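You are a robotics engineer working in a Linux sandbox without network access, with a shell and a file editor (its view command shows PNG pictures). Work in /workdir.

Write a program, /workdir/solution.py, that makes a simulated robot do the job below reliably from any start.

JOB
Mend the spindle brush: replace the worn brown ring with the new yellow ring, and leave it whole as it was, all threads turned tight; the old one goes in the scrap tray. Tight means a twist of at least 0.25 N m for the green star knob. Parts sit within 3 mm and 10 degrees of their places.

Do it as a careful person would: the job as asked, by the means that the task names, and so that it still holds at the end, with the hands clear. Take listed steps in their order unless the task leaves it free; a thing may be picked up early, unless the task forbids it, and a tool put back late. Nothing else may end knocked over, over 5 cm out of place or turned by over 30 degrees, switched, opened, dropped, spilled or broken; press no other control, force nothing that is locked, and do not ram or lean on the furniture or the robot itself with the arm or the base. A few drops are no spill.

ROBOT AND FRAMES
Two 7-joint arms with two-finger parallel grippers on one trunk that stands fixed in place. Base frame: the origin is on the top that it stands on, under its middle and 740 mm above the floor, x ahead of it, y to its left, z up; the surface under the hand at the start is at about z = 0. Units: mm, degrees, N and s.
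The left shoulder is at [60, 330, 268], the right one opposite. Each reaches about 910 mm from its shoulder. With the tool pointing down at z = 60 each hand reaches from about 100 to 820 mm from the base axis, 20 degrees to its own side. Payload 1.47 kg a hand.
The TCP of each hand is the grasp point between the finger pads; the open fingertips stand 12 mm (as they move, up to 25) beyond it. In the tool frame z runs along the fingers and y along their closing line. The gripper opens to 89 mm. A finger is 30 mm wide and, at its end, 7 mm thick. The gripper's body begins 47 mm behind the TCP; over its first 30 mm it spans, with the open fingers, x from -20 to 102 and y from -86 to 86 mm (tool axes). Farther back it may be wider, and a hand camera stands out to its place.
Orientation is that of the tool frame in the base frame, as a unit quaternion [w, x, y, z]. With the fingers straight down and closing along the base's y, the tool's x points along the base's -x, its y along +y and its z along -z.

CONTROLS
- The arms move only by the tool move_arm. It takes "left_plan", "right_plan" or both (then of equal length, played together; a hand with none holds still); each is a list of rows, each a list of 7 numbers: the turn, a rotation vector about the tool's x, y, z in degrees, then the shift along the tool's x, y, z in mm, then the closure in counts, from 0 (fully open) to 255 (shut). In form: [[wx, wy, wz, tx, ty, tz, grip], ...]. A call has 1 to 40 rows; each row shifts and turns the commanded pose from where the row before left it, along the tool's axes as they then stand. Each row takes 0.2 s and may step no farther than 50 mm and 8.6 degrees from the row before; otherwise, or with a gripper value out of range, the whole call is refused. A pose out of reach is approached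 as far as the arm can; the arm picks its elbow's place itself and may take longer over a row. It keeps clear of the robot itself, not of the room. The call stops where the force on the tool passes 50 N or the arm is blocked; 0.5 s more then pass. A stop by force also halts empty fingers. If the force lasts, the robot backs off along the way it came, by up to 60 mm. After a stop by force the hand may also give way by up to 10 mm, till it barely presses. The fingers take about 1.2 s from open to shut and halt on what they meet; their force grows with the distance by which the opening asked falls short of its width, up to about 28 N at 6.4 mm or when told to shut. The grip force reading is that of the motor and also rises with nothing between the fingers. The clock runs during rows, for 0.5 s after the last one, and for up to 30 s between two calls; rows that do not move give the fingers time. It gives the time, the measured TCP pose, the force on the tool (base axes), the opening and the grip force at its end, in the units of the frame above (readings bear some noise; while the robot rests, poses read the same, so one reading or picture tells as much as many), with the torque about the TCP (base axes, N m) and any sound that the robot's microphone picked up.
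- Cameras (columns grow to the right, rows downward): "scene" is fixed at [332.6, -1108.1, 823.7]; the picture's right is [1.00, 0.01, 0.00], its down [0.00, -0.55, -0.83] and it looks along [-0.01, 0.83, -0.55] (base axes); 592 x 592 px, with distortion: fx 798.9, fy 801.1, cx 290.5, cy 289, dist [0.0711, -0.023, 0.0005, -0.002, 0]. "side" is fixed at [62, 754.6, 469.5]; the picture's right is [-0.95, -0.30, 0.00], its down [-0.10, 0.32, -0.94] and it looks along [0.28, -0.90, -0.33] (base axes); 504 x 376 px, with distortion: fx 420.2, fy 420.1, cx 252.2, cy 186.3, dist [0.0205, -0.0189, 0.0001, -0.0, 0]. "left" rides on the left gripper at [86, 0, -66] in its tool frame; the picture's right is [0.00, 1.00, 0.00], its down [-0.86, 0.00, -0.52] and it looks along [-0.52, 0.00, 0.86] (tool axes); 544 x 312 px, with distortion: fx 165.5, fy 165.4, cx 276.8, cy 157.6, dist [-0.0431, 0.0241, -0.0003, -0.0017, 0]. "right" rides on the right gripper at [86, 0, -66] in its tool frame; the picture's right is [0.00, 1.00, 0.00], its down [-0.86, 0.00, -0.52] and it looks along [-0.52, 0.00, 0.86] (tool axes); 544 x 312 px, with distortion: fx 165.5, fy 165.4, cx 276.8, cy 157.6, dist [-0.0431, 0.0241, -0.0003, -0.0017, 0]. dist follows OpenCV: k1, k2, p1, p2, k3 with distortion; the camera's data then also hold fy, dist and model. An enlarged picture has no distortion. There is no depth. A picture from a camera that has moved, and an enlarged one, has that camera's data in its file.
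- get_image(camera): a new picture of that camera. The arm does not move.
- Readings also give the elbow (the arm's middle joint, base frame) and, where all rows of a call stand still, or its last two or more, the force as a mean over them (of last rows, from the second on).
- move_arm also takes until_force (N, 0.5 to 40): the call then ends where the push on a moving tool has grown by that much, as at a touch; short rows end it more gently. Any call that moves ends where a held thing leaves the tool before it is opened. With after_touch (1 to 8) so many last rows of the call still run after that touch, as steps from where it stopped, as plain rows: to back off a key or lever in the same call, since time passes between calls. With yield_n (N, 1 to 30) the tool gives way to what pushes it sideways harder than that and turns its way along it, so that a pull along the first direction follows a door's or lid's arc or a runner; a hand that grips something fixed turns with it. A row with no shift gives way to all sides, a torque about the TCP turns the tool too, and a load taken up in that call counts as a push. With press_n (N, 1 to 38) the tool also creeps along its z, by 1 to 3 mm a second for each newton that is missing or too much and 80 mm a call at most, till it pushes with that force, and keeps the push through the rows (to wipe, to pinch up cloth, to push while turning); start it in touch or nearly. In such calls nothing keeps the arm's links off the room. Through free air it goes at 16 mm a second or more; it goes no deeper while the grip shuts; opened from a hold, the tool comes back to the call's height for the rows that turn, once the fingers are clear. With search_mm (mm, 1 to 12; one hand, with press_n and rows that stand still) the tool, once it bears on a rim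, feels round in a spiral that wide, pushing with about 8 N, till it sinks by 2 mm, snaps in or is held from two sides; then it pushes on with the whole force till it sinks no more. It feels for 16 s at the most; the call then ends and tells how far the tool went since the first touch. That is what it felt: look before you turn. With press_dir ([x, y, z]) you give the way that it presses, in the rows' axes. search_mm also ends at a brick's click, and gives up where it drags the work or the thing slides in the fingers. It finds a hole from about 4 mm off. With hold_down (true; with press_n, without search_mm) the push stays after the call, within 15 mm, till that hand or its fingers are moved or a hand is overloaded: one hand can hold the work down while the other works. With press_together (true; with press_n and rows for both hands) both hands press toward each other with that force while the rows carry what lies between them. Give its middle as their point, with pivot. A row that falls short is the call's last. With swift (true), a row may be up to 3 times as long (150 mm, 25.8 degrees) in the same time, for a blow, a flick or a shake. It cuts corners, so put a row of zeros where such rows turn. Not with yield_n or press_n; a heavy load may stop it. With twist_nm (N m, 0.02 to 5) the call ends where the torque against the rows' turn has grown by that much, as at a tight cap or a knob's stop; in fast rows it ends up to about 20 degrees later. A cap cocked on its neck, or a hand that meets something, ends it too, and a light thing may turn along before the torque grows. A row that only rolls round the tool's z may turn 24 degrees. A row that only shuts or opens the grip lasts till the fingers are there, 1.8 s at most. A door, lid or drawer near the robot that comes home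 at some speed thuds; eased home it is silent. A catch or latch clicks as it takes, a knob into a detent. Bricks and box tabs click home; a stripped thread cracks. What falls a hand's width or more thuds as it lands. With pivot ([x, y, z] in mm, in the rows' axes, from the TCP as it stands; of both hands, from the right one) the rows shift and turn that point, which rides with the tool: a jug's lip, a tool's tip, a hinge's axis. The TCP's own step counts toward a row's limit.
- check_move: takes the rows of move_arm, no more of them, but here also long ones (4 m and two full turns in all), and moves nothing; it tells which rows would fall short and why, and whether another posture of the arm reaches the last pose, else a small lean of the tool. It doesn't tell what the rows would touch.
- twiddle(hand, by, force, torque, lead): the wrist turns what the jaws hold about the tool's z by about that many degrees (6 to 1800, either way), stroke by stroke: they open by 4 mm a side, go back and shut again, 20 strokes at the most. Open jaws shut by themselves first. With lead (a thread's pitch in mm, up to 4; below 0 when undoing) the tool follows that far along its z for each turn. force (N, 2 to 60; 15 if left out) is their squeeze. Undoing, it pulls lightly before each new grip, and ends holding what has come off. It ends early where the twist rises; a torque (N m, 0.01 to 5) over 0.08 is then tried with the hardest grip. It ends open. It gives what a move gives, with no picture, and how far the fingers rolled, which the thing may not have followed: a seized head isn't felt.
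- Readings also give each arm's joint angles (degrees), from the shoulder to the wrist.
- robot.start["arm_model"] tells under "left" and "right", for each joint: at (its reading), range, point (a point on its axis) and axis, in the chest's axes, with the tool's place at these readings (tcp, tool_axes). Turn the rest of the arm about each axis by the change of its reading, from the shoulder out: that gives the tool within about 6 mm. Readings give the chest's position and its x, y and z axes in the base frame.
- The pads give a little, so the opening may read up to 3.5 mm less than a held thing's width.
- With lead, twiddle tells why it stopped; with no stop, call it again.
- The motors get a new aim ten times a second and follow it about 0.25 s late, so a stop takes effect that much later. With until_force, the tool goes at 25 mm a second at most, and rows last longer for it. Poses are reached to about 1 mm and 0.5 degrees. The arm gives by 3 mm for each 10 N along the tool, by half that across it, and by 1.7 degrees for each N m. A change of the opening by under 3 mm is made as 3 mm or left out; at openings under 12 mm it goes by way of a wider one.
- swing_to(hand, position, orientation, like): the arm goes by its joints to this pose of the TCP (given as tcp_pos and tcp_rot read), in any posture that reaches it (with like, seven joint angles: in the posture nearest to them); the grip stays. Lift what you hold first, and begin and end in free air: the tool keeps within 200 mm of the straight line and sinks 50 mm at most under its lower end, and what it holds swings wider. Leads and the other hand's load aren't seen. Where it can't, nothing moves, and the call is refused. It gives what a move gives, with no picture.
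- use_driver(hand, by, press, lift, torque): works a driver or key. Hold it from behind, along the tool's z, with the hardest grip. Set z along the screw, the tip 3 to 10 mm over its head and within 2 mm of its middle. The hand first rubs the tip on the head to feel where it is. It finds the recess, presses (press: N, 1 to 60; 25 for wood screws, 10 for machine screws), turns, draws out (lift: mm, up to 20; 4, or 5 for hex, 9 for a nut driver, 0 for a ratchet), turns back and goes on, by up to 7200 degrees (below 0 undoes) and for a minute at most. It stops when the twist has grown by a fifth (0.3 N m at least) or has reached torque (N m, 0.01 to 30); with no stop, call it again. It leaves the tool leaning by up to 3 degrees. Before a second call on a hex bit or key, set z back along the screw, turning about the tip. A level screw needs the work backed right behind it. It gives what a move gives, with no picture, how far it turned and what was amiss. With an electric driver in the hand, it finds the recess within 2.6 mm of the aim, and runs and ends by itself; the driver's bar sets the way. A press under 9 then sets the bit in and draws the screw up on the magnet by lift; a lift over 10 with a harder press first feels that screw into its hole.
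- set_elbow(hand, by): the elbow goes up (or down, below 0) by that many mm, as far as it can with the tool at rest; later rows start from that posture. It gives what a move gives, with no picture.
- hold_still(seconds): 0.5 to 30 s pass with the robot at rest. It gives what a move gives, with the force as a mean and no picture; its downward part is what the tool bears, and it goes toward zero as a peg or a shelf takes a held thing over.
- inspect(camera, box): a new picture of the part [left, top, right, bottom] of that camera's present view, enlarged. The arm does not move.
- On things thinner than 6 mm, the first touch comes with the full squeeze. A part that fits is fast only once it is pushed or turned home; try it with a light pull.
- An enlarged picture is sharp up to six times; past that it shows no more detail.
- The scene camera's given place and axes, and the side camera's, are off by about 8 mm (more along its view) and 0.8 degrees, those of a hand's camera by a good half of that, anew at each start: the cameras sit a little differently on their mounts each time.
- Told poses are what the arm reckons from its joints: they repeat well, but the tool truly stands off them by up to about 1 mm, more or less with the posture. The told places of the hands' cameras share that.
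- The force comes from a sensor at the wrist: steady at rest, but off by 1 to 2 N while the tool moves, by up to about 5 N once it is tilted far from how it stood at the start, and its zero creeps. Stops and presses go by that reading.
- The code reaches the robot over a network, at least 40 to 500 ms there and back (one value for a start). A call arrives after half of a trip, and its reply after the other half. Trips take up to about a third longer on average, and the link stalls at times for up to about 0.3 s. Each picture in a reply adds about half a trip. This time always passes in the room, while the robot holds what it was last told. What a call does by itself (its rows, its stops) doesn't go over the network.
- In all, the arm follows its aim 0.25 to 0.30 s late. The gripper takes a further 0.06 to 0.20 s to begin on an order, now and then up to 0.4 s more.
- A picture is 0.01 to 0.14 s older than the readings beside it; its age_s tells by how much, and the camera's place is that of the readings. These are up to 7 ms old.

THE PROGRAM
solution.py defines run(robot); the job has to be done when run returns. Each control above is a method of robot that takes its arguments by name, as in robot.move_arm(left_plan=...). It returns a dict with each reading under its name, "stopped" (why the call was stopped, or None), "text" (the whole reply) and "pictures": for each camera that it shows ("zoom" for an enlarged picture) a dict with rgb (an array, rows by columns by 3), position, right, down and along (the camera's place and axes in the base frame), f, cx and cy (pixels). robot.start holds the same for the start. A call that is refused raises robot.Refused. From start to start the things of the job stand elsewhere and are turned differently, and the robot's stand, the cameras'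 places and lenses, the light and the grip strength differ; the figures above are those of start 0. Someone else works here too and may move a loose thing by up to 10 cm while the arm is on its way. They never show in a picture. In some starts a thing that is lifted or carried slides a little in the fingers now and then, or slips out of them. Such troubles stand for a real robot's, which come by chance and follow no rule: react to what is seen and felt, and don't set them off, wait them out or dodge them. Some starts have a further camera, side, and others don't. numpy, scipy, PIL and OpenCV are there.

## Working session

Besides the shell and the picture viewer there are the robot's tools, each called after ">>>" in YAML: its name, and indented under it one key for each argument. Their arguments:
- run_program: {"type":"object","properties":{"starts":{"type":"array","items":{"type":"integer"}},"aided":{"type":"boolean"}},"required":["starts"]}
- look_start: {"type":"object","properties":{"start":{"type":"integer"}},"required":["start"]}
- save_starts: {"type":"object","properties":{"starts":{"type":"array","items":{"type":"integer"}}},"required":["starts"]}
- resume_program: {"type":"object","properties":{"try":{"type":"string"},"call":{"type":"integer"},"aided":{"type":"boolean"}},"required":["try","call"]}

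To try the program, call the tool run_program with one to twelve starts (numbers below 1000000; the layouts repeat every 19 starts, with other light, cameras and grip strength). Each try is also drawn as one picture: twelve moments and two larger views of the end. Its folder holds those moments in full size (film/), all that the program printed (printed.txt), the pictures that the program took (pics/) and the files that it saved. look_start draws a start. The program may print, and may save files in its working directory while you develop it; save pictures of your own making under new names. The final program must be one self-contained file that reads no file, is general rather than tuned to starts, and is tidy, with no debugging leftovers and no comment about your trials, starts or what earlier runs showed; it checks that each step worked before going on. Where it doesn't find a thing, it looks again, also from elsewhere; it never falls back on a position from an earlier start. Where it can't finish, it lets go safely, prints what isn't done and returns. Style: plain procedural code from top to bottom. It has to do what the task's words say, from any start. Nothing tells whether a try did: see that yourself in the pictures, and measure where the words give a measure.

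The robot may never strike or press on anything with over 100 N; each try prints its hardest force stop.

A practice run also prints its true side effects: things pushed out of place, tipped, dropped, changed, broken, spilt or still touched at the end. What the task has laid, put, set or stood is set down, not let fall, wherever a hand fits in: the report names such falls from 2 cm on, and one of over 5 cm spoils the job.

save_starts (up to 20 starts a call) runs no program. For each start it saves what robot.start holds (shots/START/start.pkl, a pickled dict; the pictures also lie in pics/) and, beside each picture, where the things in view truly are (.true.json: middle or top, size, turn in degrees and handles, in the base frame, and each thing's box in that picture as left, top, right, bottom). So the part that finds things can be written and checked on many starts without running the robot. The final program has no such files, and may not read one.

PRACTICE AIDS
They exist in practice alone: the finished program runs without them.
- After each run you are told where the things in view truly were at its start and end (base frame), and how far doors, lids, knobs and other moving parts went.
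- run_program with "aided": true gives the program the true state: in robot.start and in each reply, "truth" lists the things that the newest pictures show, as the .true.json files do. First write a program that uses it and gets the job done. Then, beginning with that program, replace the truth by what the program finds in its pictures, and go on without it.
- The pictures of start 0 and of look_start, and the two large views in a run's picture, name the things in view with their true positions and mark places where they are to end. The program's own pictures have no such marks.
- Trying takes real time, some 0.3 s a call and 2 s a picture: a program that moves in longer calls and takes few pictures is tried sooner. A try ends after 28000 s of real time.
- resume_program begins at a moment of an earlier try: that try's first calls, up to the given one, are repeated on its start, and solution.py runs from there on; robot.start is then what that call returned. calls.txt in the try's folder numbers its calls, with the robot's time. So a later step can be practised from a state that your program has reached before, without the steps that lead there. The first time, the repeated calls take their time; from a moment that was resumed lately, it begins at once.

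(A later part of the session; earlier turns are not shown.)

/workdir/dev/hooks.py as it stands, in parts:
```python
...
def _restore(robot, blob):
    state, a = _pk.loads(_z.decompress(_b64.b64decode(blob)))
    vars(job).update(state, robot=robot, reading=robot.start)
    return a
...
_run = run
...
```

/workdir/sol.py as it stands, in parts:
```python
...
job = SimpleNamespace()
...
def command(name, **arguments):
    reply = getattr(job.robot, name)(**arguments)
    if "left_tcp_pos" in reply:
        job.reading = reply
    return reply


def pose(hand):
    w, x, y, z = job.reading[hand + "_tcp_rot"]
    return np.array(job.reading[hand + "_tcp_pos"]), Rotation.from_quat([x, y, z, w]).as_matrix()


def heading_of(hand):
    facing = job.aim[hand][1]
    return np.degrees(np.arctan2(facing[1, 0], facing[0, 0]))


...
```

```bash
cd /workdir; f() { grep -v "likeness\|> rest\|< measure" runs/$1/log.txt; }; f 012_start1 | sed -n '/> start_knob/,$p' | cut -c1-190; for s in 3 0 7; do echo; f 012_start$s | tail -16 | cut -c1-170; done
```

```text
 563.0  > start_knob
 564.4   . 291 sw l [ 231.9 -249.9  319.3] F [-0.2 -0.1 -0.3] Mz 0.01 w 42.3 J 70 28 6 64 -3 88 -150 
 566.9   . 292 sw l [421.4  60.4 425.9] F [-0.1  0.1 -0.1] Mz 0.0 w 42.3 J 42 -2 -5 86 0 96 -75 
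 569.4   . 293 sw l [339.4 330.6 449.9] F [0.  0.4 0. ] Mz 0.01 w 42.3 J 0 -32 0 109 0 103 0 
 571.8   . 294 sw l [376.  108.1 398.9] F [-0.2  0.3 -0.3] Mz 0.01 w 42.3 J 35 -16 0 105 0 91 80 
 574.3   . 295 sw l [ 223.1 -120.1  319.9] F [-0.2  0.2  0. ] Mz 0.01 w 42.3 J 61 0 9 102 0 78 160 
 575.5   . 296 sw l [ 223.3 -120.2  242.5] F [-0.1  0.2 -0.1] Mz 0.01 w 42.3 J 60 1 10 113 0 66 161 
 575.5    . 297 inspect
 575.5    < fit_edges pic knob [ 223.4 -120.5  215.2] 6 = ([ 223.2 -119.9  215.2],0,0.79) ERR [ 0.2 -0.9  0.2] yaw -126.0 tilt 1
 575.5   < check_seat_in_hand 450 = True 
 577.0   . 298 mo l [ 223.3 -120.6  203.8] F [-0.2  0.1  0.1] Mz 0.02 w 42.3 J 60 3 10 117 0 60 160 
 579.9    . 299 mo l [ 222.9 -120.7  188.6] F [-0.1  0.2  0.4] Mz 0.01 w 42.3 J 60 4 10 119 0 57 160 stopped in row 11 (left hand): the force on the tool changed by as much as was asked; the
 581.2    . 300 mo l [ 222.9 -120.7  188.6] F [-0.1  0.   0.6] Mz 0.02 w 42.3 J 60 4 10 119 0 57 160 stopped in row 3 (left hand): the force on the tool changed by as much as was asked; the 
 581.2   < lower left [ 223.5 -120.7  181.3] _ 4 = 7.30 
 582.1   . 301 mo l [ 222.8 -120.8  188.6] F [-0.3  1.   2.6] Mz 0.0 w 42.3 J 60 4 10 119 -1 57 161 
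 587.0   . 302 mo l [ 223.5 -120.3  187. ] F [-1.1  1.6  4.4] Mz 0.04 w 42.3 J 44 4 26 119 -3 56 -153 
 588.7   . 303 mo l [ 223.5 -120.3  187.1] F [-0.1  0.2  0.2] Mz 0.0 w 58.1 J 44 4 26 119 -3 56 -153 
 592.2   . 304 mo l [ 223.2 -120.6  185.5] F [-0.3  0.2  0. ] Mz 0.02 w 58.1 J 54 5 17 119 -2 57 162 
 593.1   . 305 mo l [ 223.7 -120.9  186.5] F [-0.3  0.3  0. ] Mz 0.02 w 58.1 J 54 4 17 119 -2 57 162 
 594.6   . 306 mo l [ 222.8 -120.6  187. ] F [-2.3 -1.2  0.1] Mz 0.04 w 39.5 J 54 4 17 119 -2 57 162 
 595.6   . 307 mo l [ 222.8 -120.6  187. ] F [-3.1  0.6  3.6] Mz 0.05 w 39.5 J 54 4 17 119 -2 57 162 
 600.5   . 308 mo l [ 223.2 -120.6  185.3] F [-2.6  2.9  6. ] Mz 0.05 w 39.2 J 38 5 33 119 -4 56 -152 
 602.0    . 309 mo l [ 223.2 -120.6  185.3] F [-1.1  0.   0.1] Mz 0.05 w 39.2 J 38 5 33 119 -4 56 -152 stopped in row 4 (left hand): the force on the tool changed by as much as was asked; th
 602.9    . 310 mo l [ 223.2 -120.6  185.3] F [-0.7  0.1  0.1] Mz 0.05 w 39.2 J 38 5 33 119 -4 56 -152 
 602.9   < knob_is_free = False 
 602.9  < start_knob = True 
 602.9  > tighten_knob
 604.2   . 311 mo l [ 223.3 -120.7  185.2] F [-0.2  0.2  0.2] Mz 0.01 w 58.1 J 38 6 33 119 -4 57 -152 
 607.7   . 312 mo l [ 223.4 -120.6  184.8] F [-0.1  0.4  0. ] Mz 0.01 w 58.1 J 49 5 21 119 -2 56 162 
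 608.6   . 313 mo l [ 223.7 -120.5  186.1] F [-0.1  0.3 -0.1] Mz 0.02 w 58.1 J 49 4 21 119 -2 56 162 
 610.4   . 314 mo l [ 222.9 -120.6  186. ] F [-2.  -1.4  0. ] Mz 0.02 w 39.9 J 49 4 21 119 -2 56 162 
 619.8   . 315 mo l [ 223.1 -120.5  184.9] F [ 0.  -1.3 -2.3] Mz -0.02 w 39.5 J 34 6 37 119 -4 57 -152 
 622.0   . 316 mo l [ 223.2 -120.8  186.1] F [0.  0.3 0. ] Mz 0.01 w 58.1 J 34 6 37 119 -4 57 -152 
 625.5   . 317 mo l [ 223.5 -120.5  185.9] F [-0.2  0.2 -0.1] Mz 0.0 w 58.4 J 47 5 23 119 -2 57 162 
 626.4   . 318 mo l [ 223.4 -120.5  185.9] F [-0.2  0.2 -0.1] Mz 0.0 w 58.4 J 47 5 24 119 -2 57 161 
 628.4   . 319 mo l [ 222.9 -120.6  186.1] F [-0.2  0.3  0.1] Mz 0.0 w 42.3 J 47 5 24 119 -2 57 161 
 637.9   . 320 mo l [ 223.4 -120.3  185. ] F [ 0.4 -1.2 -2.5] Mz 0.0 w 42.3 J 32 6 40 119 -4 56 -152 
 640.2   . 321 mo l [ 223.3 -120.2  185.8] F [ 0.   0.3 -0.2] Mz 0.01 w 58.1 J 32 6 40 119 -4 57 -152 
 643.7   . 322 mo l [ 223.7 -120.6  185.9] F [ 0.   0.1 -0.3] Mz 0.01 w 58.1 J 46 5 25 119 -2 57 162 
 644.6   . 323 mo l [ 223.4 -120.8  185.7] F [-0.1  0.1 -0.2] Mz 0.02 w 58.1 J 46 5 25 119 -2 57 162 
 646.6   . 324 mo l [ 222.9 -120.8  185.8] F [-2.3 -1.4 -0.2] Mz 0.05 w 42.7 J 46 5 25 119 -2 57 162 
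 656.1   . 325 mo l [ 223.4 -120.5  184.9] F [ 0.7 -1.1 -0.3] Mz -0.01 w 42.7 J 39 5 32 119 -4 57 -153 
 658.2   . 326 mo l [ 223.4 -120.7  185.9] F [-0.1  0.  -0.1] Mz 0.01 w 58.4 J 39 5 32 119 -4 57 -153 
 661.8   . 327 mo l [ 223.3 -120.8  186. ] F [ 0.   0.1 -0.1] Mz 0.01 w 58.4 J 50 5 21 119 -2 57 161 
 662.7   . 328 mo l [ 223.4 -120.7  186. ] F [ 0.   0.2 -0.1] Mz 0.01 w 58.4 J 50 5 21 119 -2 57 161 
 664.7   . 329 mo l [ 222.9 -120.7  186.1] F [-0.3 -0.1 -0.2] Mz 0.04 w 39.9 J 50 4 21 119 -2 57 161 
 673.4   . 330 mo l [ 223.4 -120.3  184.9] F [-1.3 -1.2  0. ] Mz -0.03 w 39.5 J 34 6 37 119 -4 57 -152 
 674.7   . 331 mo l [ 223.9 -120.6  186.4] F [ 0.1  0.  -0.2] Mz 0.0 w 58.8 J 34 6 37 119 -4 57 -152 
 678.2   . 332 mo l [ 223.6 -120.1  186.1] F [ 0.1 -0.1 -0.1] Mz 0.0 w 58.8 J 47 5 23 119 -2 57 161 
 679.1   . 333 mo l [ 223.8 -120.2  186.2] F [ 0.1 -0.2 -0.2] Mz 0.01 w 58.8 J 47 5 23 119 -2 57 161 
 680.7   . 334 mo l [ 223.  -120.3  186.2] F [-1.3  2.6  1.1] Mz 0.01 w 39.5 J 47 5 23 119 -2 57 161 
 689.4   . 335 mo l [ 222.8 -120.1  185.1] F [-1.9  2.4 -0.2] Mz 0.04 w 38.8 J 32 6 40 119 -4 57 -152 
 690.9   . 336 mo l [ 223.5 -121.   186. ] F [ 0.   0.  -0.2] Mz 0.0 w 57.7 J 32 6 40 119 -5 57 -152 
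 694.4   . 337 mo l [ 223.2 -120.9  186.4] F [ 0.   0.1 -0.3] Mz 0.0 w 57.7 J 46 5 25 119 -2 57 162 
 695.3   . 338 mo l [ 222.9 -120.1  181.2] F [-0.1  0.   0. ] Mz 0.0 w 57.7 J 46 5 25 120 -2 56 162 
 697.5   . 339 mo l [ 222.9 -120.1  181.2] F [0.  0.1 0. ] Mz 0.01 w 42.0 J 46 5 25 120 -3 56 162 
 702.6   . 340 mo l [ 222.8 -120.   180.3] F [ 0.7 -0.5 -0.1] Mz -0.58 w 38.1 J 38 6 33 120 -4 56 8 stopped in row 20 (left hand): the torque grew by the amount asked; the commanded pose is 
 703.5   . 341 mo l [ 222.8 -119.9  180.3] F [-1.5  0.1  0.3] Mz 0.3 w 38.1 J 38 6 33 120 -4 56 8 
 704.4   . 342 mo l [ 222.9 -120.   180.3] F [-0.4 -0.9 -0.2] Mz 0.54 w 38.1 J 38 6 33 120 -4 56 7 
 705.9    . 343 mo l [ 222.9 -120.1  180.2] F [0.1 0.1 0. ] Mz 0.0 w 70.0 J 38 6 33 120 -4 56 6 
 707.6    . 344 mo l [ 222.8 -119.3  242.9] F [ 0.   0.1 -0.1] Mz 0.01 w 70.0 J 38 1 33 113 -1 66 4 
 711.7    . 345 sw l [ 222.9 -120.5  241.8] F [ 0.   0.1 -0.2] Mz -0.01 w 70.0 J 39 2 31 113 -1 66 161 
 715.0     . 346 mo l [ 223.4 -120.7  180.2] F [-0.1  0.1  0.1] Mz 0.01 w 70.0 J 40 6 31 120 -3 56 163 
 715.0    < lower left [ 223.  -120.6  180.9] _ 8 = -0.69 
 715.0    . 347 inspect
 715.0     < fit_edges pic knob [ 223.  -126.6  154. ] 5 0 = ([ 223.3 -120.4  154. ],0,0.75) ERR [ 0.3 -0.4  0. ] yaw 55.0 tilt 0
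 715.0   < sight_knob = [ 223.3 -120.4  154. ] 
 715.0  < tighten_knob = True 
 717.2   . 348 mo l [ 223.  -119.9  242.8] F [ 0.   0.  -0.2] Mz 0.01 w 70.0 J 39 1 31 113 -1 66 161 
 721.4   . 349 sw l [340.4 330.4 449.8] F [ 0.1  0.1 -0.1] Mz 0.0 w 70.0 J 0 -32 0 109 0 103 0 
 721.4  END

 716.7   . 350 mo l [223.3 129.9 181.3] F [ 0.2 -0.3  0.4] Mz 0.01 w 41.9 J 50 -42 1 160 1 62 155 
 721.7   . 351 mo l [224.1 128.5 180.7] F [ 0.2 -0.5  0.2] Mz -0.44 w 38.1 J 86 -48 -32 159 -25 67 19 stopped in row 21 (left hand): the torque grew by the amount asked; 
 722.6   . 352 mo l [224.1 128.5 180.7] F [-0.7 -0.9  0.5] Mz 0.51 w 38.1 J 86 -48 -32 159 -25 67 19 
 724.0    . 353 mo l [224.1 128.5 180.7] F [ 0.4 -0.2  0.2] Mz 0.0 w 70.1 J 86 -48 -32 159 -26 67 18 
 725.7    . 354 mo l [223.9 129.  243.2] F [ 0.5 -0.2  0.2] Mz -0.02 w 70.1 J 87 -51 -28 150 -22 78 18 
 729.5    . 355 sw l [223.6 129.1 242. ] F [ 0.4 -0.1  0.1] Mz 0.0 w 70.1 J 51 -44 0 151 0 73 156 
 732.7     . 356 mo l [223.8 128.9 180.7] F [ 0.2 -0.1  0.3] Mz -0.02 w 70.1 J 51 -42 -1 160 0 62 156 
 732.7    < lower left [223.6 129.  180.9] _ 8 = -0.19 
 732.7    . 357 inspect
 732.7     < fit_edges pic knob [223.6 125.  154. ] 5 0 = ([223.1 129.7 154. ],0,0.75) ERR [ 0.1 -0.3  0. ] yaw 126.0 tilt 0
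 732.7   < sight_knob = [223.1 129.7 154. ] 
 732.7  < tighten_knob = True 
 735.0   . 358 mo l [223.7 129.3 243.2] F [0.3 0.4 0.1] Mz -0.01 w 70.1 J 51 -44 0 151 0 73 156 
 737.5   . 359 sw l [339.1 353.2 351. ] F [ 0.1 -0.3  0.2] Mz -0.01 w 70.1 J -4 -38 -1 130 0 88 78 
 739.9   . 360 sw l [199.9 572.3 450.5] F [ 0.4 -0.2  0. ] Mz -0.01 w 70.1 J -58 -32 -1 109 -1 103 1 
 739.9  END

 702.1   . 314 mo r [ 222.8 -120.5  181. ] F [-0.4 -0.1  0.5] Mz -0.02 w 38.5 J 57 -40 -4 159 -4 61 -154 
 707.0   . 315 mo r [ 222.7 -120.7  180.2] F [-0.8  0.9  0.2] Mz -0.51 w 38.2 J 24 -44 26 158 20 64 -30 stopped in row 20 (right hand): the torque grew by the amount aske
 708.1   . 316 mo r [ 222.7 -120.7  180.2] F [-0.6 -1.2  0.3] Mz 0.55 w 38.2 J 24 -44 26 158 20 64 -30 
 709.8    . 317 mo r [ 222.7 -120.7  180.2] F [-0.1 -0.1  0.2] Mz 0.0 w 69.8 J 24 -44 26 158 20 64 -29 
 711.7    . 318 mo r [ 222.2 -120.8  243.6] F [-0.2 -0.2  0. ] Mz 0.0 w 69.8 J 24 -47 22 150 17 76 -29 
 715.5    . 319 sw r [ 223.4 -120.5  241.3] F [ 0.  -0.5  0.3] Mz 0.0 w 69.8 J 54 -43 -1 150 -1 72 -158 
 719.0     . 320 mo r [ 223.9 -120.5  182.3] F [-0.3 -0.2  0.2] Mz 0.0 w 69.8 J 54 -40 -2 159 -1 61 -157 
 719.0    < lower right [ 223.3 -120.8  180.9] _ 8 = 1.41 
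 719.0    . 321 inspect
 719.0     < fit_edges pic knob [ 227.3 -117.8  154. ] 5 0 = ([ 223. -121.  154.],0,0.74) ERR [ 0. -1.  0.] yaw 125.0 tilt 0
 719.0   < sight_knob = [ 223. -121.  154.] 
 719.0  < tighten_knob = True 
 721.7   . 322 mo r [ 222.7 -120.8  244. ] F [-0.2 -0.2 -0.2] Mz 0.0 w 69.8 J 54 -43 -2 150 -1 73 -157 
 724.5   . 323 sw r [ 343.6 -314.   351. ] F [ 0.1 -0.1  0.4] Mz 0.0 w 69.8 J 4 -38 -1 130 0 88 -78 
 727.1   . 324 sw r [ 257.5 -528.   449.7] F [-0.2 -0.2  0.3] Mz 0.0 w 69.8 J -44 -32 -1 109 0 103 0 
 727.1  END

 729.2   . 334 mo l [214.3 181.4 181.5] F [-3.2 -4.6  2.1] Mz -0.06 w 40.5 J 40 -55 3 166 3 69 161 
 734.0   . 335 mo l [215.4 180.7 180.7] F [-0.4 -0.6  0.9] Mz -0.46 w 38.1 J 75 -61 -28 165 -25 74 42 stopped in row 20 (left hand): the torque grew by the amount asked; 
 735.0   . 336 mo l [215.4 180.7 180.7] F [-0.4 -0.3  0.5] Mz 0.42 w 38.1 J 75 -61 -28 165 -25 74 42 
 736.7    . 337 mo l [215.4 180.6 180.7] F [ 0.2 -0.2  0.4] Mz -0.01 w 70.0 J 76 -61 -28 165 -26 75 41 
 738.5    . 338 mo l [215.8 180.2 244. ] F [ 0.1 -0.3  0.4] Mz -0.02 w 70.0 J 78 -62 -24 155 -21 85 41 
 742.0    . 339 sw l [214.5 181.9 241.8] F [ 0.2 -0.1  0.5] Mz 0.0 w 70.0 J 40 -56 3 156 3 79 161 
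 745.4     . 340 mo l [215.  181.2 180.6] F [ 0.2 -0.1  0.6] Mz 0.01 w 70.0 J 40 -55 4 166 3 69 161 
 745.4    < lower left [214.6 181.6 180.9] _ 8 = -0.29 
 745.4    . 341 inspect
 745.4     < fit_edges pic knob [216.6 178.6 154. ] 5 0 = ([214.7 182.5 154. ],0,0.71) ERR [0.7 0.5 0. ] yaw 94.0 tilt 0
 745.4   < sight_knob = [214.7 182.5 154. ] 
 745.4  < tighten_knob = True 
 747.9   . 342 mo l [214.5 181.6 243.1] F [ 0.4 -0.3  0.8] Mz -0.01 w 70.0 J 40 -56 3 156 3 80 161 
 750.6   . 343 sw l [302.1 394.3 353.6] F [ 0.3 -0.2  0.5] Mz 0.0 w 70.0 J -17 -44 2 133 1 92 80 
 753.2   . 344 sw l [132.4 600.7 450.6] F [ 0.2 -0.3  0.7] Mz 0.0 w 70.0 J -72 -32 -2 109 -1 103 1 
 753.2  END
```

View /workdir/runs/012_start7/film.png

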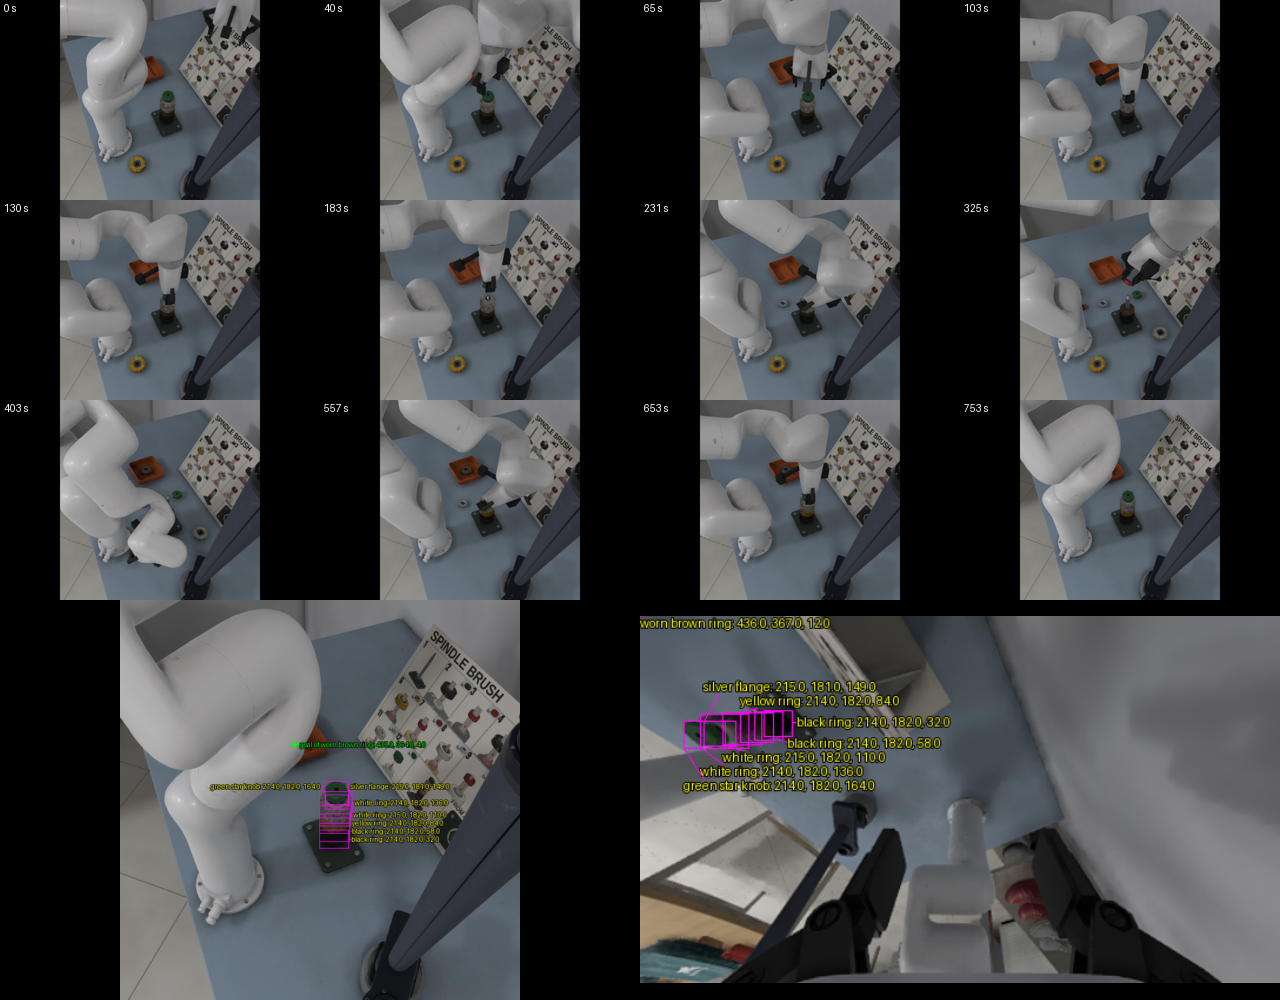

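```bash
cd /workdir && ls runs/012_start1 | tr '\n' ' '; sed -n 336,342p runs/012_start1/calls.txt; cat > dev/resume.py <<'EOF'
# usage: python3 dev/resume.py statefile body.py  -> solution.py
import sys,base64,zlib
blob=base64.b64encode(zlib.compress(open(sys.argv[1],'rb').read())).decode()
body=open(sys.argv[2]).read()
open('/workdir/solution.py','w').write(open('/workdir/sol.py').read()+open('/workdir/dev/hooks.py').read()+'\n_BLOB=%r\ndef _run(robot):\n    args=_restore(robot,_BLOB)\n'%blob+''.join('    '+l+'\n' for l in body.split('\n')))
EOF
cat > /tmp/b.py <<'EOF'
h='left'; job.aim[h]=pose(h); job.closure[h]=255
def mv(rows,**k):
    r=command('move_arm',left_plan=[list(x)+[255] for x in rows],**k); job.aim[h]=pose(h)
    print('%.2f'%heading_of(h), r['left_tcp_pos'], r['left_force'], r['left_moment'], r['left_width'], r['stopped'], [l for l in r['text'].split('\n') if not l.startswith(('left_','right_','chest','clock','stopped','truth'))])
    return r
mv([[0,0,20,0,0,0]]*6)
for i in range(16):
    r=mv([[0,0,3,0,0,0]])
    if r['left_moment'][2]>0.6: break
mv([[0]*6]*3)
for i in range(8): mv([[0,0,-1,0,0,0]])
mv([[0,0,-3,0,0,0]]*3)
mv([[0,0,2,0,0,0]]*15,twist_nm=0.4)
mv([[0]*6]*3)
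mv([[0,0,1,0,0,0]]*15,twist_nm=0.2)
EOF
python3 dev/resume.py runs/012_start1/state_310_tighten_knob.pkl /tmp/b.py
```

```text
calls.txt film film.png log.txt pics printed.txt solution.py state_042_unscrew_knob.pkl state_088_take_off.pkl state_100_take_off.pkl state_113_take_off.pkl state_125_take_off.pkl state_138_take_off.pkl state_150_scrap.pkl state_165_put_on.pkl state_181_put_on.pkl state_205_put_on.pkl state_221_put_on.pkl state_249_put_on.pkl state_265_put_on.pkl state_281_screw_on_knob.pkl state_290_start_knob.pkl state_310_tighten_knob.pkl 336 690.9 s move_arm
337 694.4 s move_arm
338 695.3 s move_arm
339 697.5 s move_arm
340 702.6 s move_arm
341 703.5 s move_arm
342 704.4 s move_arm
```

>>> resume_program:
  try: "012_start1"
  call: 339

```text
start 1: the program ran to its end; ended at 728 s after 27 calls; force stops 0; side effects: brush knob is still touched; picture: runs/013_start1/film.png
truly, at the start (base frame, mm): black ring middle [223.0, -120.0, 32.0], turned -90.0 degrees; black ring middle [223.0, -120.0, 58.0], turned -90.0 degrees; yellow ring middle [259.0, -17.0, 8.0], turned -35.0 degrees; red spacer middle [223.0, -120.0, 97.0], turned -90.0 degrees; white ring middle [223.0, -120.0, 110.0], turned -90.0 degrees; red spacer middle [223.0, -120.0, 123.0], turned -90.0 degrees; white ring middle [223.0, -120.0, 136.0], turned -90.0 degrees; silver flange middle [223.0, -120.0, 149.0], turned -90.0 degrees; green star knob middle [223.0, -120.0, 164.0], turned -90.0 degrees; worn brown ring middle [223.0, -120.0, 84.0], turned -90.0 degrees; brush scrap top [250.0, 165.0, 4.0], turned -87.0 degrees; leaflet middle [556.0, -96.0, 133.0], turned -100.0 degrees
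truly, at the end (base frame, mm): black ring middle [223.0, -120.0, 32.0], turned -90.0 degrees; black ring middle [223.0, -120.0, 58.0], turned -90.0 degrees; yellow ring middle [223.0, -120.0, 84.0], turned -90.0 degrees; red spacer middle [224.0, -121.0, 97.0], turned -120.0 degrees; white ring middle [223.0, -120.0, 110.0], turned -90.0 degrees; red spacer middle [223.0, -121.0, 123.0], turned -135.0 degrees; white ring middle [223.0, -120.0, 136.0], turned -90.0 degrees; silver flange middle [223.0, -120.0, 149.0], turned -75.0 degrees; green star knob middle [223.0, -120.0, 164.0], turned 55.0 degrees; worn brown ring middle [251.0, 160.0, 12.0], turned -15.0 degrees; brush scrap top [250.0, 165.0, 4.0], turned -87.0 degrees; scrap tray middle [250.0, 165.0, 15.0], turned -87.0 degrees; leaflet middle [556.0, -96.0, 133.0], turned -100.0 degrees
0.06, -0.01, 0.45] 38.5 None ["left joints allow a turn about the tool's z of: [180.0, -160.0]"]
-65.09 [223.0, -120.1, 180.5] [0.0, -2.5, -3.9] [0.07, -0.03, 0.56] 38.1 None ["left joints allow a turn about the tool's z of: [180.0, -170.0]"]
-67.82 [223.1, -120.3, 180.4] [-0.5, -2.4, -3.7] [0.01, -0.01, 0.82] 38.5 None ["left joints allow a turn about the tool's z of: [180.0, -170.0]"]
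-68.08 [223.1, -120.2, 180.5] [-0.3, -2.2, -3.4] [0.04, 0.09, 0.48] 38.8 None ["left joints allow a turn about the tool's z of: [180.0, -170.0]"]
-68.08 [223.0, -120.2, 180.5] [0.7, -1.5, -3.7] [0.05, -0.17, 0.33] 38.8 None ["left joints allow a turn about the tool's z of: [180.0, -170.0]"]
-67.82 [223.0, -120.2, 180.5] [0.7, -0.7, -3.2] [0.02, 0.08, -0.5] 38.5 None ["left joints allow a turn about the tool's z of: [180.0, -170.0]"]
-66.90 [223.0, -120.1, 180.5] [0.9, -0.2, -3.3] [0.02, 0.05, -0.43] 38.5 None ["left joints allow a turn about the tool's z of: [180.0, -170.0]"]
-66.17 [223.0, -120.1, 180.5] [0.9, -0.4, -3.4] [0.02, -0.02, -0.53] 38.5 None ["left joints allow a turn about the tool's z of: [180.0, -170.0]"]
-65.50 [223.0, -120.2, 180.5] [1.0, -0.1, -3.3] [0.03, -0.03, -0.63] 38.1 None ["left joints allow a turn about the tool's z of: [180.0, -160.0]"]
-64.42 [223.0, -120.2, 180.4] [0.9, -0.2, -3.5] [0.03, -0.05, -0.63] 38.1 None ["left joints allow a turn about the tool's z of: [180.0, -160.0]"]
-63.44 [223.0, -120.2, 180.4] [0.9, 0.1, -3.3] [-0.01, -0.06, -0.56] 38.5 None ["left joints allow a turn about the tool's z of: [220.0, -160.0]"]
-62.67 [223.0, -120.2, 180.5] [1.2, 0.2, -3.4] [-0.14, 0.1, -0.72] 38.5 None ["left joints allow a turn about the tool's z of: [220.0, -160.0]"]
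-53.75 [223.0, -120.1, 180.2] [0.9, 0.5, -3.2] [-0.08, 0.06, -0.83] 40.2 None ["left joints allow a turn about the tool's z of: [230.0, -150.0]"]
-61.34 [222.9, -119.9, 180.4] [-0.4, 3.0, -0.1] [0.24, -0.18, 0.15] 38.8 stopped in row 6 (left hand): the torque grew by the amount asked; the commanded pose is now the measured one ["left joints allow a turn about the tool's z of: [190.0, -160.0]"]
-61.44 [222.9, -119.9, 180.2] [0.2, 1.7, -0.1] [-0.32, 0.43, -0.42] 38.8 None ["left joints allow a turn about the tool's z of: [190.0, -160.0]"]
-62.01 [222.9, -120.0, 180.1] [-0.1, 0.0, 0.1] [-0.03, 0.13, -0.35] 38.5 stopped in row 3 (left hand): the torque grew by the amount asked; the commanded pose is now the measured one ["left joints allow a turn about the tool's z of: [220.0, -160.0]"]
```

```bash
cd /workdir && cut -c1-90 runs/013_start1/printed.txt; sed -n '/> unscrew/,/give_up/p' runs/012_start1/log.txt | cut -c1-120 | head -12
```

```text
-30.38 [222.7, -119.8, 180.9] [-1.5, 3.5, 1.4] [-0.03, 0.01, 0.03] 42.0 None ["left joints
-33.35 [222.7, -119.8, 180.9] [-1.9, 3.2, 1.5] [-0.03, 0.03, 0.05] 42.0 None ["left joints
-36.36 [222.8, -119.8, 180.9] [-1.7, 3.1, 1.4] [-0.02, 0.05, 0.05] 42.0 None ["left joints
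-39.41 [222.7, -119.6, 180.7] [-1.9, 2.5, 1.2] [0.16, 0.09, 0.03] 42.0 None ["left joints 
-42.45 [222.8, -119.7, 180.6] [-2.1, 2.8, 1.2] [-0.01, 0.05, 0.04] 42.0 None ["left joints
-45.43 [222.8, -119.7, 180.6] [-2.1, 2.8, 1.3] [0.01, 0.02, 0.05] 42.0 None ["left joints 
-48.05 [223.2, -120.0, 180.8] [-1.3, 2.3, 1.4] [0.0, 0.11, 0.18] 41.6 None ["left joints a
-51.18 [223.2, -120.0, 180.5] [-0.1, 0.0, 0.0] [-0.06, 0.09, 0.09] 41.3 None ["left joints
-54.26 [223.0, -119.8, 180.2] [-1.2, 1.9, -0.1] [0.18, -0.08, 0.0] 40.2 None ["left joints
-57.49 [223.5, -120.3, 180.6] [0.3, -1.6, -2.1] [0.22, -0.18, -0.13] 39.5 None ["left join
-60.00 [223.3, -120.0, 180.7] [-0.2, -0.2, -2.8] [-0.01, 0.05, 0.04] 39.2 None ["left join
-62.42 [222.9, -119.7, 180.6] [-1.1, 0.2, -2.9] [0.06, -0.01, 0.45] 38.5 None ["left joint
-65.09 [223.0, -120.1, 180.5] [0.0, -2.5, -3.9] [0.07, -0.03, 0.56] 38.1 None ["left joint
-67.82 [223.1, -120.3, 180.4] [-0.5, -2.4, -3.7] [0.01, -0.01, 0.82] 38.5 None ["left join
-68.08 [223.1, -120.2, 180.5] [-0.3, -2.2, -3.4] [0.04, 0.09, 0.48] 38.8 None ["left joint
-68.08 [223.0, -120.2, 180.5] [0.7, -1.5, -3.7] [0.05, -0.17, 0.33] 38.8 None ["left joint
-67.82 [223.0, -120.2, 180.5] [0.7, -0.7, -3.2] [0.02, 0.08, -0.5] 38.5 None ["left joints
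-66.90 [223.0, -120.1, 180.5] [0.9, -0.2, -3.3] [0.02, 0.05, -0.43] 38.5 None ["left joint
-66.17 [223.0, -120.1, 180.5] [0.9, -0.4, -3.4] [0.02, -0.02, -0.53] 38.5 None ["left join
-65.50 [223.0, -120.2, 180.5] [1.0, -0.1, -3.3] [0.03, -0.03, -0.63] 38.1 None ["left join
-64.42 [223.0, -120.2, 180.4] [0.9, -0.2, -3.5] [0.03, -0.05, -0.63] 38.1 None ["left join
-63.44 [223.0, -120.2, 180.4] [0.9, 0.1, -3.3] [-0.01, -0.06, -0.56] 38.5 None ["left join
-62.67 [223.0, -120.2, 180.5] [1.2, 0.2, -3.4] [-0.14, 0.1, -0.72] 38.5 None ["left joints
-53.75 [223.0, -120.1, 180.2] [0.9, 0.5, -3.2] [-0.08, 0.06, -0.83] 40.2 None ["left joint
-61.34 [222.9, -119.9, 180.4] [-0.4, 3.0, -0.1] [0.24, -0.18, 0.15] 38.8 stopped in row 6 
-61.44 [222.9, -119.9, 180.2] [0.2, 1.7, -0.1] [-0.32, 0.43, -0.42] 38.8 None ["left joint
-62.01 [222.9, -120.0, 180.1] [-0.1, 0.0, 0.1] [-0.03, 0.13, -0.35] 38.5 stopped in row 3 
  87.4  > unscrew_knob 5
  89.0   . 43 mo l [ 223.1 -120.6  181. ] F [0.  0.1 0. ] Mz 0.0 w 58.4 J 72 5 -1 120 0 56 160 
  92.5   . 44 mo l [ 222.8 -120.8  181.1] F [-0.2  0.3 -0.3] Mz -0.01 w 58.4 J 53 5 18 119 -2 57 -153 
  93.4   . 45 mo l [ 223.  -120.6  180.7] F [-0.1  0.1 -0.2] Mz 0.0 w 58.4 J 53 5 18 119 -2 56 -153 
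  95.5   . 46 mo l [ 223.2 -120.5  180.9] F [-0.1  0.3  0.2] Mz 0.01 w 41.3 J 53 5 18 119 -2 56 -153 
  99.1   . 47 mo l [ 222.8 -120.3  181.7] F [ 0.  -0.2 -3.3] Mz 0.04 w 40.9 J 60 5 10 119 -1 56 161 
 100.4   . 48 mo l [ 223.  -120.4  182.2] F [-0.1  0.1  0. ] Mz -0.01 w 58.4 J 60 5 10 119 -1 56 161 
 103.9   . 49 mo l [ 223.8 -120.8  182.2] F [ 0.   0.  -0.1] Mz 0.0 w 58.4 J 43 5 27 119 -3 56 -153 
 104.8   . 50 mo l [ 223.7 -120.8  181.2] F [ 0.   0.1 -0.2] Mz 0.0 w 58.4 J 43 6 27 119 -3 56 -152 
 106.7   . 51 mo l [ 223.6 -120.8  181.3] F [-0.1  0.2  0.1] Mz -0.01 w 42.7 J 43 5 27 119 -3 56 -152 
 110.4   . 52 mo l [ 222.9 -121.1  181.9] F [-1.5 -0.7 -2.9] Mz -0.04 w 42.7 J 54 5 17 119 -2 56 162 
 111.7   . 53 mo l [ 223.2 -120.4  182.8] F [ 0.2  0.1 -0.3] Mz 0.0 w 58.4 J 54 5 17 119 -2 56 162 
```

```bash
cd /workdir && for s in 1 0 7 3; do echo == $s; grep  "free_place\|REFUS\|False\|! \|stance\|> take\|> look\|> search\|note_sh" runs/012_start$s/log.txt | grep -v "knob_is" | cut -c1-110 | sed 's/  */ /g'; done
```

```text
== 1
 7.7 < choose_stance = None ('left', np.int64(-180), np.int64(135), np.int64(315))
 171.7 < free_place knob left 0 left = ([ 232. -248. 0.],-300) 
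 186.0 > take flange 
 199.7 < free_place flange left 35 left = ([160. -8. 0.],-120) 
 214.5 > take upper white ring 
 221.3 < note_shaft upper white ring = None [ 222.8 -120.7 0. ] -0.5
 225.8 < free_place upper white ring left 35 left = ([352. -80. 0.],-120) 
 242.4 > take upper spacer 
 252.6 < free_place upper spacer left 35 left = ([ 328. -200. 0.],-150) 
 267.2 > take lower white ring 
 274.4 < note_shaft lower white ring = None [ 222.9 -120.6 0. ] -0.5
 279.3 < free_place lower white ring left 35 left = ([376. 16. 0.],-90) 
 294.3 > take lower spacer 
 306.4 < free_place lower spacer left 35 left = ([ 304. -296. 0.],-150) 
 321.3 > take brown ring 
 334.7 > look_at_tray left -105
 351.2 > take yellow ring 
 380.5 > take lower spacer 
 422.1 > take lower white ring 
 449.9 > take upper spacer 
 496.5 > take upper white ring 
 522.2 > take flange 
 548.0 > take knob 
== 0
 8.6 < choose_stance = None ('right', np.int64(150), np.int64(-105), np.int64(315))
 182.6 < free_place knob right 0 right = ([280. -8. 0.],210) 
 198.5 > take flange 
 208.3 < free_place flange right 35 right = ([ 352. -128. 0.],90) 
 224.4 > take upper white ring 
 231.3 < note_shaft upper white ring = None [ 222.8 -120.5 0. ] 0.5
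 236.6 < free_place upper white ring right 35 right = ([ 304. -224. 0.],90) 
 252.1 > take upper spacer 
 263.4 < free_place upper spacer right 35 right = ([160. -8. 0.],180) 
 279.0 > take lower white ring 
 286.7 < note_shaft lower white ring = None [ 222.9 -120.5 0. ] 0.0
 292.4 < free_place lower white ring right 35 right = ([376. -32. 0.],90) 
 308.4 > take lower spacer 
 321.3 < free_place lower spacer right 35 right = ([ 400. -200. 0.],90) 
 337.2 > take brown ring 
 351.3 > look_at_tray right 165
 370.3 > take yellow ring 
 407.4 > take lower spacer 
 438.5 > take lower white ring 
 469.5 > take upper spacer 
 499.0 > take upper white ring 
 528.2 > take flange 
 557.2 > take knob 
== 7
 14.5 < choose_stance = None ('left', np.int64(75), np.int64(165), np.int64(315))
 182.8 < free_place knob left 0 left = ([352. 184. 0.],135) 
 198.3 > take flange 
 208.6 < free_place flange left 35 left = ([256. 304. 0.],135) 
 223.8 > take upper white ring 
 230.7 < note_shaft upper white ring = None [214.7 182.2 0. ] -45.0
 235.6 < free_place upper white ring left 35 left = ([208. 40. 0.],-15) 
 251.1 > take upper spacer 
 262.6 < free_place upper spacer left 35 left = ([208. 376. 0.],135) 
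 277.9 > take lower white ring 
 285.9 < note_shaft lower white ring = None [214.7 182.1 0. ] -45.0
 291.1 < free_place lower white ring left 35 left = ([256. 448. 0.],105) 
 307.6 > take lower spacer 
 320.6 < free_place lower spacer left 35 left = ([112. 88. 0.],165) 
 322.2 REFUSED 150 swing_to it found no way there; nothing moved
 322.2 REFUSED 150 swing_to it found no way there; nothing moved
 327.6 REFUSED 152 swing_to it found no way there; nothing moved
 346.8 > take brown ring 
 365.6 > look_at_tray left 90
 382.6 > take yellow ring 
 389.6 > look_for yellow ring left ([ 6. 211. 0.])
 394.4 > search yellow ring left ([ 6. 211. 0.])
 426.6 > take lower spacer 
 444.7 REFUSED 206 swing_to it found no way there; nothing moved
 444.7 REFUSED 206 swing_to it found no way there; nothing moved
 450.2 REFUSED 208 swing_to it found no way there; nothing moved
 469.6 > take lower white ring 
 500.9 > take upper spacer 
 529.9 > take upper white ring 
 558.8 > take flange 
 585.9 > take knob 
== 3
 13.3 < choose_stance = None ('left', np.int64(60), np.int64(150), np.int64(315))
 162.6 < free_place knob left 0 left = ([352. 136. 0.],120) 
 176.7 > take flange 
 186.4 < free_place flange left 35 left = ([232. 256. 0.],-120) 
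 186.4 REFUSED 96 swing_to it found no way there; nothing moved
 206.9 > take upper white ring 
 218.7 < note_shaft upper white ring = None [223.8 129.6 0. ] 0.0
 223.1 < free_place upper white ring left 35 left = ([328. 40. 0.],0) 
 237.8 > take upper spacer 
 248.5 < free_place upper spacer left 35 left = ([160. 16. 0.],180) 
 249.8 REFUSED 125 swing_to it found no way there; nothing moved
 249.8 REFUSED 125 swing_to it found no way there; nothing moved
 254.5 REFUSED 127 swing_to it found no way there; nothing moved
 272.4 > take lower white ring 
 284.3 < note_shaft lower white ring = None [223.6 129.6 0. ] -0.2
 289.1 < free_place lower white ring left 35 left = ([328. 232. 0.],90) 
 303.1 > take lower spacer 
 314.9 < free_place lower spacer left 35 left = ([184. -80. 0.],0) 
 329.3 > take brown ring 
 342.3 > look_at_tray left 105
 358.1 > take yellow ring 
 394.8 > take lower spacer 
 432.2 > take lower white ring 
 460.4 > take upper spacer 
 484.0 REFUSED 243 swing_to it found no way there; nothing moved
 484.0 REFUSED 243 swing_to it found no way there; nothing moved
 489.1 REFUSED 245 swing_to it found no way there; nothing moved
 505.6 > take upper white ring 
 515.0 > look_for upper white ring left
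 521.0 > search upper white ring left ()
 547.0 > take flange 
 568.7 REFUSED 289 swing_to it found no way there; nothing moved
 584.0 > take knob 
```

```bash
cd /workdir && f() { grep -v "likeness\|> rest\|< measure" runs/$1/log.txt; }; f 012_start3 | awk '$1>=505 && $1<=548' | cut -c1-200; echo; f 012_start7 | awk '$1>=382 && $1<=427' | cut -c1-200
```

```text
 505.6    . 255 mo l [220.2 127.  242.9] F [ 0.7  0.2 -0.3] Mz 0.03 w 48.3 J 70 -25 4 140 -23 90 139 
 505.6   < slide_on = True 
 505.6  > put_on upper white ring
 505.6   > take upper white ring 
 505.6    < choose_grip upper white ring [328.  40.   0.] ((left,[  0.2  90.2 180.2 270.2],35),(left,_,35),(right,_,35),(left,_,15)) = (left,0.25,35) 
 507.7    . 256 sw l [325.5  40.3 241.8] F [ 0.2  0.1 -0.1] Mz 0.0 w 48.3 J 58 -27 2 148 -40 48 86 
 509.4    . 257 mo l [326.3  40.1  72.5] F [ 0.7  0.4 -0.6] Mz -0.03 w 75.2 J 47 -1 8 152 -78 29 125 
 509.4    . 258 inspect
 509.4     < fit_edges pic white [329.  39.   0.] 5 0 = ([329.   39.5   0. ],30.50,0.74) ERR [ 1.  -0.5  0. ] yaw -150.0 tilt 0
 509.4    < choose_grip upper white ring [329.   39.5   0. ] ((left,[ 90.8 180.8 270.8 360.8],35),(left,[0.2],35)) = (left,360.75,35) 
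 510.8    . 259 mo l [327.3  39.8  57.3] F [ 0.2  0.3 -0.3] Mz -0.04 w 75.2 J 46 2 8 151 -82 29 130 
 512.7     . 260 mo l [327.3  40.2  26.7] F [0.3 0.  0.1] Mz -0.01 w 75.2 J 46 9 8 149 -90 30 139 
 512.7    < lower left [326.3  39.4  27. ] _ 8 = -0.26 
 515.0    . 261 mo l [327.4  38.7  28.7] F [ 0.3 -1.8  3.5] Mz -0.02 w 0.0 J 46 8 8 149 -89 30 138 
 515.0    > look_for upper white ring left
 517.3     . 262 mo l [327.4  38.9  28.5] F [ 0.7  0.1 -0.2] Mz 0.0 w 75.2 J 47 8 8 149 -90 30 139 
 521.0     . 263 mo l [326.9  39.1 243.9] F [ 0.5  0.3 -0.2] Mz -0.03 w 75.2 J 54 -27 7 148 -39 47 85 
 521.0     > search upper white ring left ()
 521.0      . 264 get_image
 521.0      < spot pic upper white ring () = True [272. -13.   0.]
 521.0     < search = True 
 521.0    < choose_grip upper white ring [272. -13.   0.] ((left,_,35),(left,_,35),(right,_,35),(left,_,15)) = (left,0,35) 
 523.0    . 265 sw l [269.3 -13.5 242.2] F [-0.1 -0.3 -0.4] Mz 0.03 w 75.2 J 75 -21 -1 142 -42 56 98 
 524.7    . 266 mo l [269.4 -12.6  71.9] F [ 0.2  0.4 -0.2] Mz -0.03 w 75.2 J 68 2 2 148 -66 36 127 
 524.7    . 267 inspect
 524.7     < fit_edges pic white [273. -12.   0.] 5 0 = ([273.1 -12.    0. ],28.50,0.75) ERR [ 1.1 -1.   0. ] yaw -151.0 tilt 0
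 524.7    < choose_grip upper white ring [273.1 -12.    0. ] ((left,[ 88.8 178.8 268.8 358.8],35),(left,[0],35)) = (left,358.75,35) 
 526.1    . 268 mo l [270.5 -11.4  57.1] F [ 0.3  0.4 -0.4] Mz -0.04 w 75.2 J 67 5 1 148 -71 34 130 
 528.0     . 269 mo l [271.  -11.6  26.8] F [0.3 0.3 0. ] Mz -0.03 w 75.2 J 67 11 1 146 -78 32 138 
 528.0    < lower left [270.4 -11.9  27. ] _ 8 = -0.16 
 530.0    . 270 mo l [271.  -11.6  27.1] F [0.2 0.5 0.2] Mz -0.03 w 56.0 J 67 11 1 146 -78 32 138 
 533.8    . 271 mo l [270.8 -11.1 243.1] F [ 0.3  0.3 -0.5] Mz -0.03 w 56.0 J 73 -22 0 143 -42 55 95 
 533.8   > slide_on 0
 535.8    . 272 sw l [197.1  84.4 242.9] F [ 0.6 -0.2 -0.5] Mz 0.05 w 56.0 J 74 -17 5 133 -21 91 144 
 535.8     . 273 inspect
 535.8     < fit_edges pic white [198.2  86.2 215.8] 6 = ([198.2  85.2 215.8],0.50,0.72) ERR [ 0.2 -0.8 -0.2] yaw -90.0 tilt 0
 535.8    < check_seat_in_hand 60 = True 
 537.2    . 274 mo l [222.9 129.1 226.1] F [ 0.4 -0.1 -0.5] Mz 0.04 w 56.0 J 74 -24 0 142 -25 88 140 
 538.1    . 275 mo l [223.6 129.1 206.6] F [ 0.5  0.2 -0.4] Mz 0.03 w 56.0 J 74 -22 0 144 -25 84 142 
 540.8     . 276 mo l [222.8 128.9 160. ] F [-1.8 -1.2  1. ] Mz 0.06 w 56.0 J 73 -18 0 149 -26 76 145 
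 540.8    < lower left [222.4 128.8 160.1] _ 8 = -0.10 
 542.5     . 277 mo l [222.6 128.6 154.5] F [0.4 0.  0.5] Mz 0.06 w 56.0 J 73 -17 0 149 -26 75 145 stopped in row 5 (left hand): the force on the tool changed by as much as was asked; the commanded po
 543.7     . 278 mo l [222.6 128.6 154.5] F [ 0.1 -0.2  0.4] Mz 0.04 w 56.0 J 73 -17 0 149 -26 75 145 stopped in row 3 (left hand): the force on the tool changed by as much as was asked; the commanded
 543.7    < lower left [222.4 128.8 149.1] _ 5 = 5.40 
 545.1    . 279 mo l [223.4 129.3 154.4] F [ 0.3 -0.4 -0.3] Mz 0.04 w 74.9 J 73 -18 0 149 -26 75 145 
 547.0    . 280 mo l [223.1 129.2 243. ] F [ 0.   0.1 -0.4] Mz 0.0 w 74.2 J 72 -25 2 141 -24 90 138 
 547.0   < slide_on = True 
 547.0  > put_on flange
 547.0   > take flange 
 547.0    < choose_grip flange [232. 256.   0.] ((left,_,35),(left,_,35),(right,_,35),(left,_,15)) = (left,-120,35) 

 382.6    . 175 mo l [436.3 363.4 243.8] F [1.3 0.2 0.3] Mz 0.11 w 68.3 J 12 -14 2 133 -35 74 118 
 382.6   < set_down = True 
 382.6   . 176 get_image
 382.6  > put_on yellow ring
 382.6   > take yellow ring 
 382.6    < choose_grip yellow ring [  6. 211.   0.] ((left,_,35),(left,_,35),(right,_,35),(left,_,15)) = (left,15,35) 
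 385.6    . 177 sw l [207.1 122.3 247.7] F [1.  0.3 1. ] Mz 0.05 w 68.3 J 73 -29 5 143 -23 88 137 
 387.8    . 178 sw l [  4.  210.6 241.7] F [0.9 0.1 1.7] Mz 0.02 w 68.3 J 135 -45 6 152 -12 104 153 
 389.6    . 179 mo l [  2.4 210.7  72.5] F [0.6 0.  2. ] Mz 0.03 w 74.5 J 134 -23 6 170 -13 67 163 
 389.6    . 180 inspect
 389.6    > look_for yellow ring left ([  6. 211.   0.])
 391.1     . 181 mo l [  2.9 210.9  72.2] F [0.8 0.1 1.8] Mz 0.02 w 74.5 J 134 -24 6 170 -13 66 163 
 394.4     . 182 mo l [  2.6 210.1 243.7] F [0.9 0.3 1.6] Mz 0.0 w 74.5 J 135 -44 5 152 -12 104 154 
 394.4     > search yellow ring left ([  6. 211.   0.])
 394.4      . 183 get_image
 394.4      < spot pic yellow ring ([  6. 211.   0.]) = True [ 65.5 221.5   0. ]
 394.4     < search = True 
 394.4    < choose_grip yellow ring [ 65.5 221.5   0. ] ((left,_,35),(left,_,35),(right,_,35),(left,_,15)) = (left,60,35) 
 397.2    . 184 sw l [ 64.4 219.6 242.1] F [1.1 0.4 1.1] Mz 0.07 w 74.5 J 101 -45 5 152 -7 107 163 
 399.6    . 185 mo l [ 64.5 218.6  71.6] F [1.1 0.4 1.1] Mz 0.06 w 74.5 J 68 -32 43 171 11 69 153 
 399.6    . 186 inspect
 399.6     < fit_edges pic yellow [ 64.5 221.5   0. ] 5 0 = ([ 64.2 220.6   0. ],37.50,0.79) ERR [ 0.2 -0.4  0. ] yaw 128.0 tilt 0
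 399.6    < choose_grip yellow ring [ 64.2 220.6   0. ] ((left,[157.5 247.5 337.5 427.5],35),(left,[60],35)) = (left,60,35) 
 401.4    . 187 mo l [ 62.3 218.   56.9] F [1.  0.2 1. ] Mz 0.07 w 74.5 J 67 -28 45 171 11 64 155 
 403.5     . 188 mo l [ 62.3 217.6  26.7] F [1.1 0.4 1.1] Mz 0.08 w 74.5 J 61 -18 50 172 7 54 160 
 403.5    < lower left [ 62.9 218.3  27. ] _ 8 = -0.26 
 405.8    . 189 mo l [ 62.1 217.4  27. ] F [1.1 0.4 1.2] Mz 0.08 w 55.8 J 61 -18 50 172 7 55 160 
 409.7    . 190 mo l [ 62.8 217.8 243.2] F [0.9 0.4 0.7] Mz 0.05 w 55.8 J 70 -52 29 152 2 106 143 
 409.7   > slide_on 0
 411.5    . 191 sw l [201.3 130.1 241.7] F [1.2 0.3 0.4] Mz 0.08 w 55.8 J 69 -21 4 137 -17 94 150 
 411.5     . 192 inspect
 411.5     < fit_edges pic yellow [202.2 133.8 214.7] 6 = ([202.9 134.4 214.7],-37.00,0.75) ERR [-0.1  0.4 -0.3] yaw 143.0 tilt 0
 411.5    < check_seat_in_hand 75 = True 
 413.2    . 193 mo l [212.  178.9 226.8] F [1.  0.4 0.7] Mz 0.07 w 55.8 J 69 -32 2 148 -22 91 142 
 414.2    . 194 mo l [211.7 177.9 207.1] F [1.5 0.2 0.6] Mz 0.1 w 55.8 J 70 -31 1 150 -22 88 144 
 419.1     . 195 mo l [212.4 178.  108.3] F [-1.  -2.3  1.6] Mz 0.08 w 55.8 J 67 -19 2 159 -25 68 151 
 419.1    < lower left [212.5 178.1 108. ] _ 8 = 0.30 
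 420.9     . 196 mo l [212.4 177.9 102.7] F [ 1.5 -0.4  1.5] Mz 0.07 w 55.8 J 67 -18 2 160 -25 67 151 stopped in row 5 (left hand): the force on the tool changed by as much as was asked; the commanded
 422.2     . 197 mo l [212.5 178.  102.7] F [1.1 0.  1.3] Mz 0.07 w 55.8 J 67 -18 2 160 -25 67 151 stopped in row 3 (left hand): the force on the tool changed by as much as was asked; the commanded po
 422.2    < lower left [212.5 178.1  97. ] _ 5 = 5.70 
 423.8    . 198 mo l [212.2 178.8 102.9] F [1.1 0.4 0.8] Mz 0.08 w 75.5 J 67 -18 2 160 -25 67 151 
 426.6    . 199 mo l [212.5 178.4 242.7] F [1.1 0.5 0.7] Mz 0.07 w 75.5 J 67 -33 4 146 -21 93 140 
 426.6   < slide_on = True 
 426.6  > put_on lower spacer
 426.6   > take lower spacer 
 426.6    < choose_grip lower spacer [112.  88.   0.] ((left,_,35),(left,_,35),(right,_,35),(left,_,15)) = (left,-180,35) 
```

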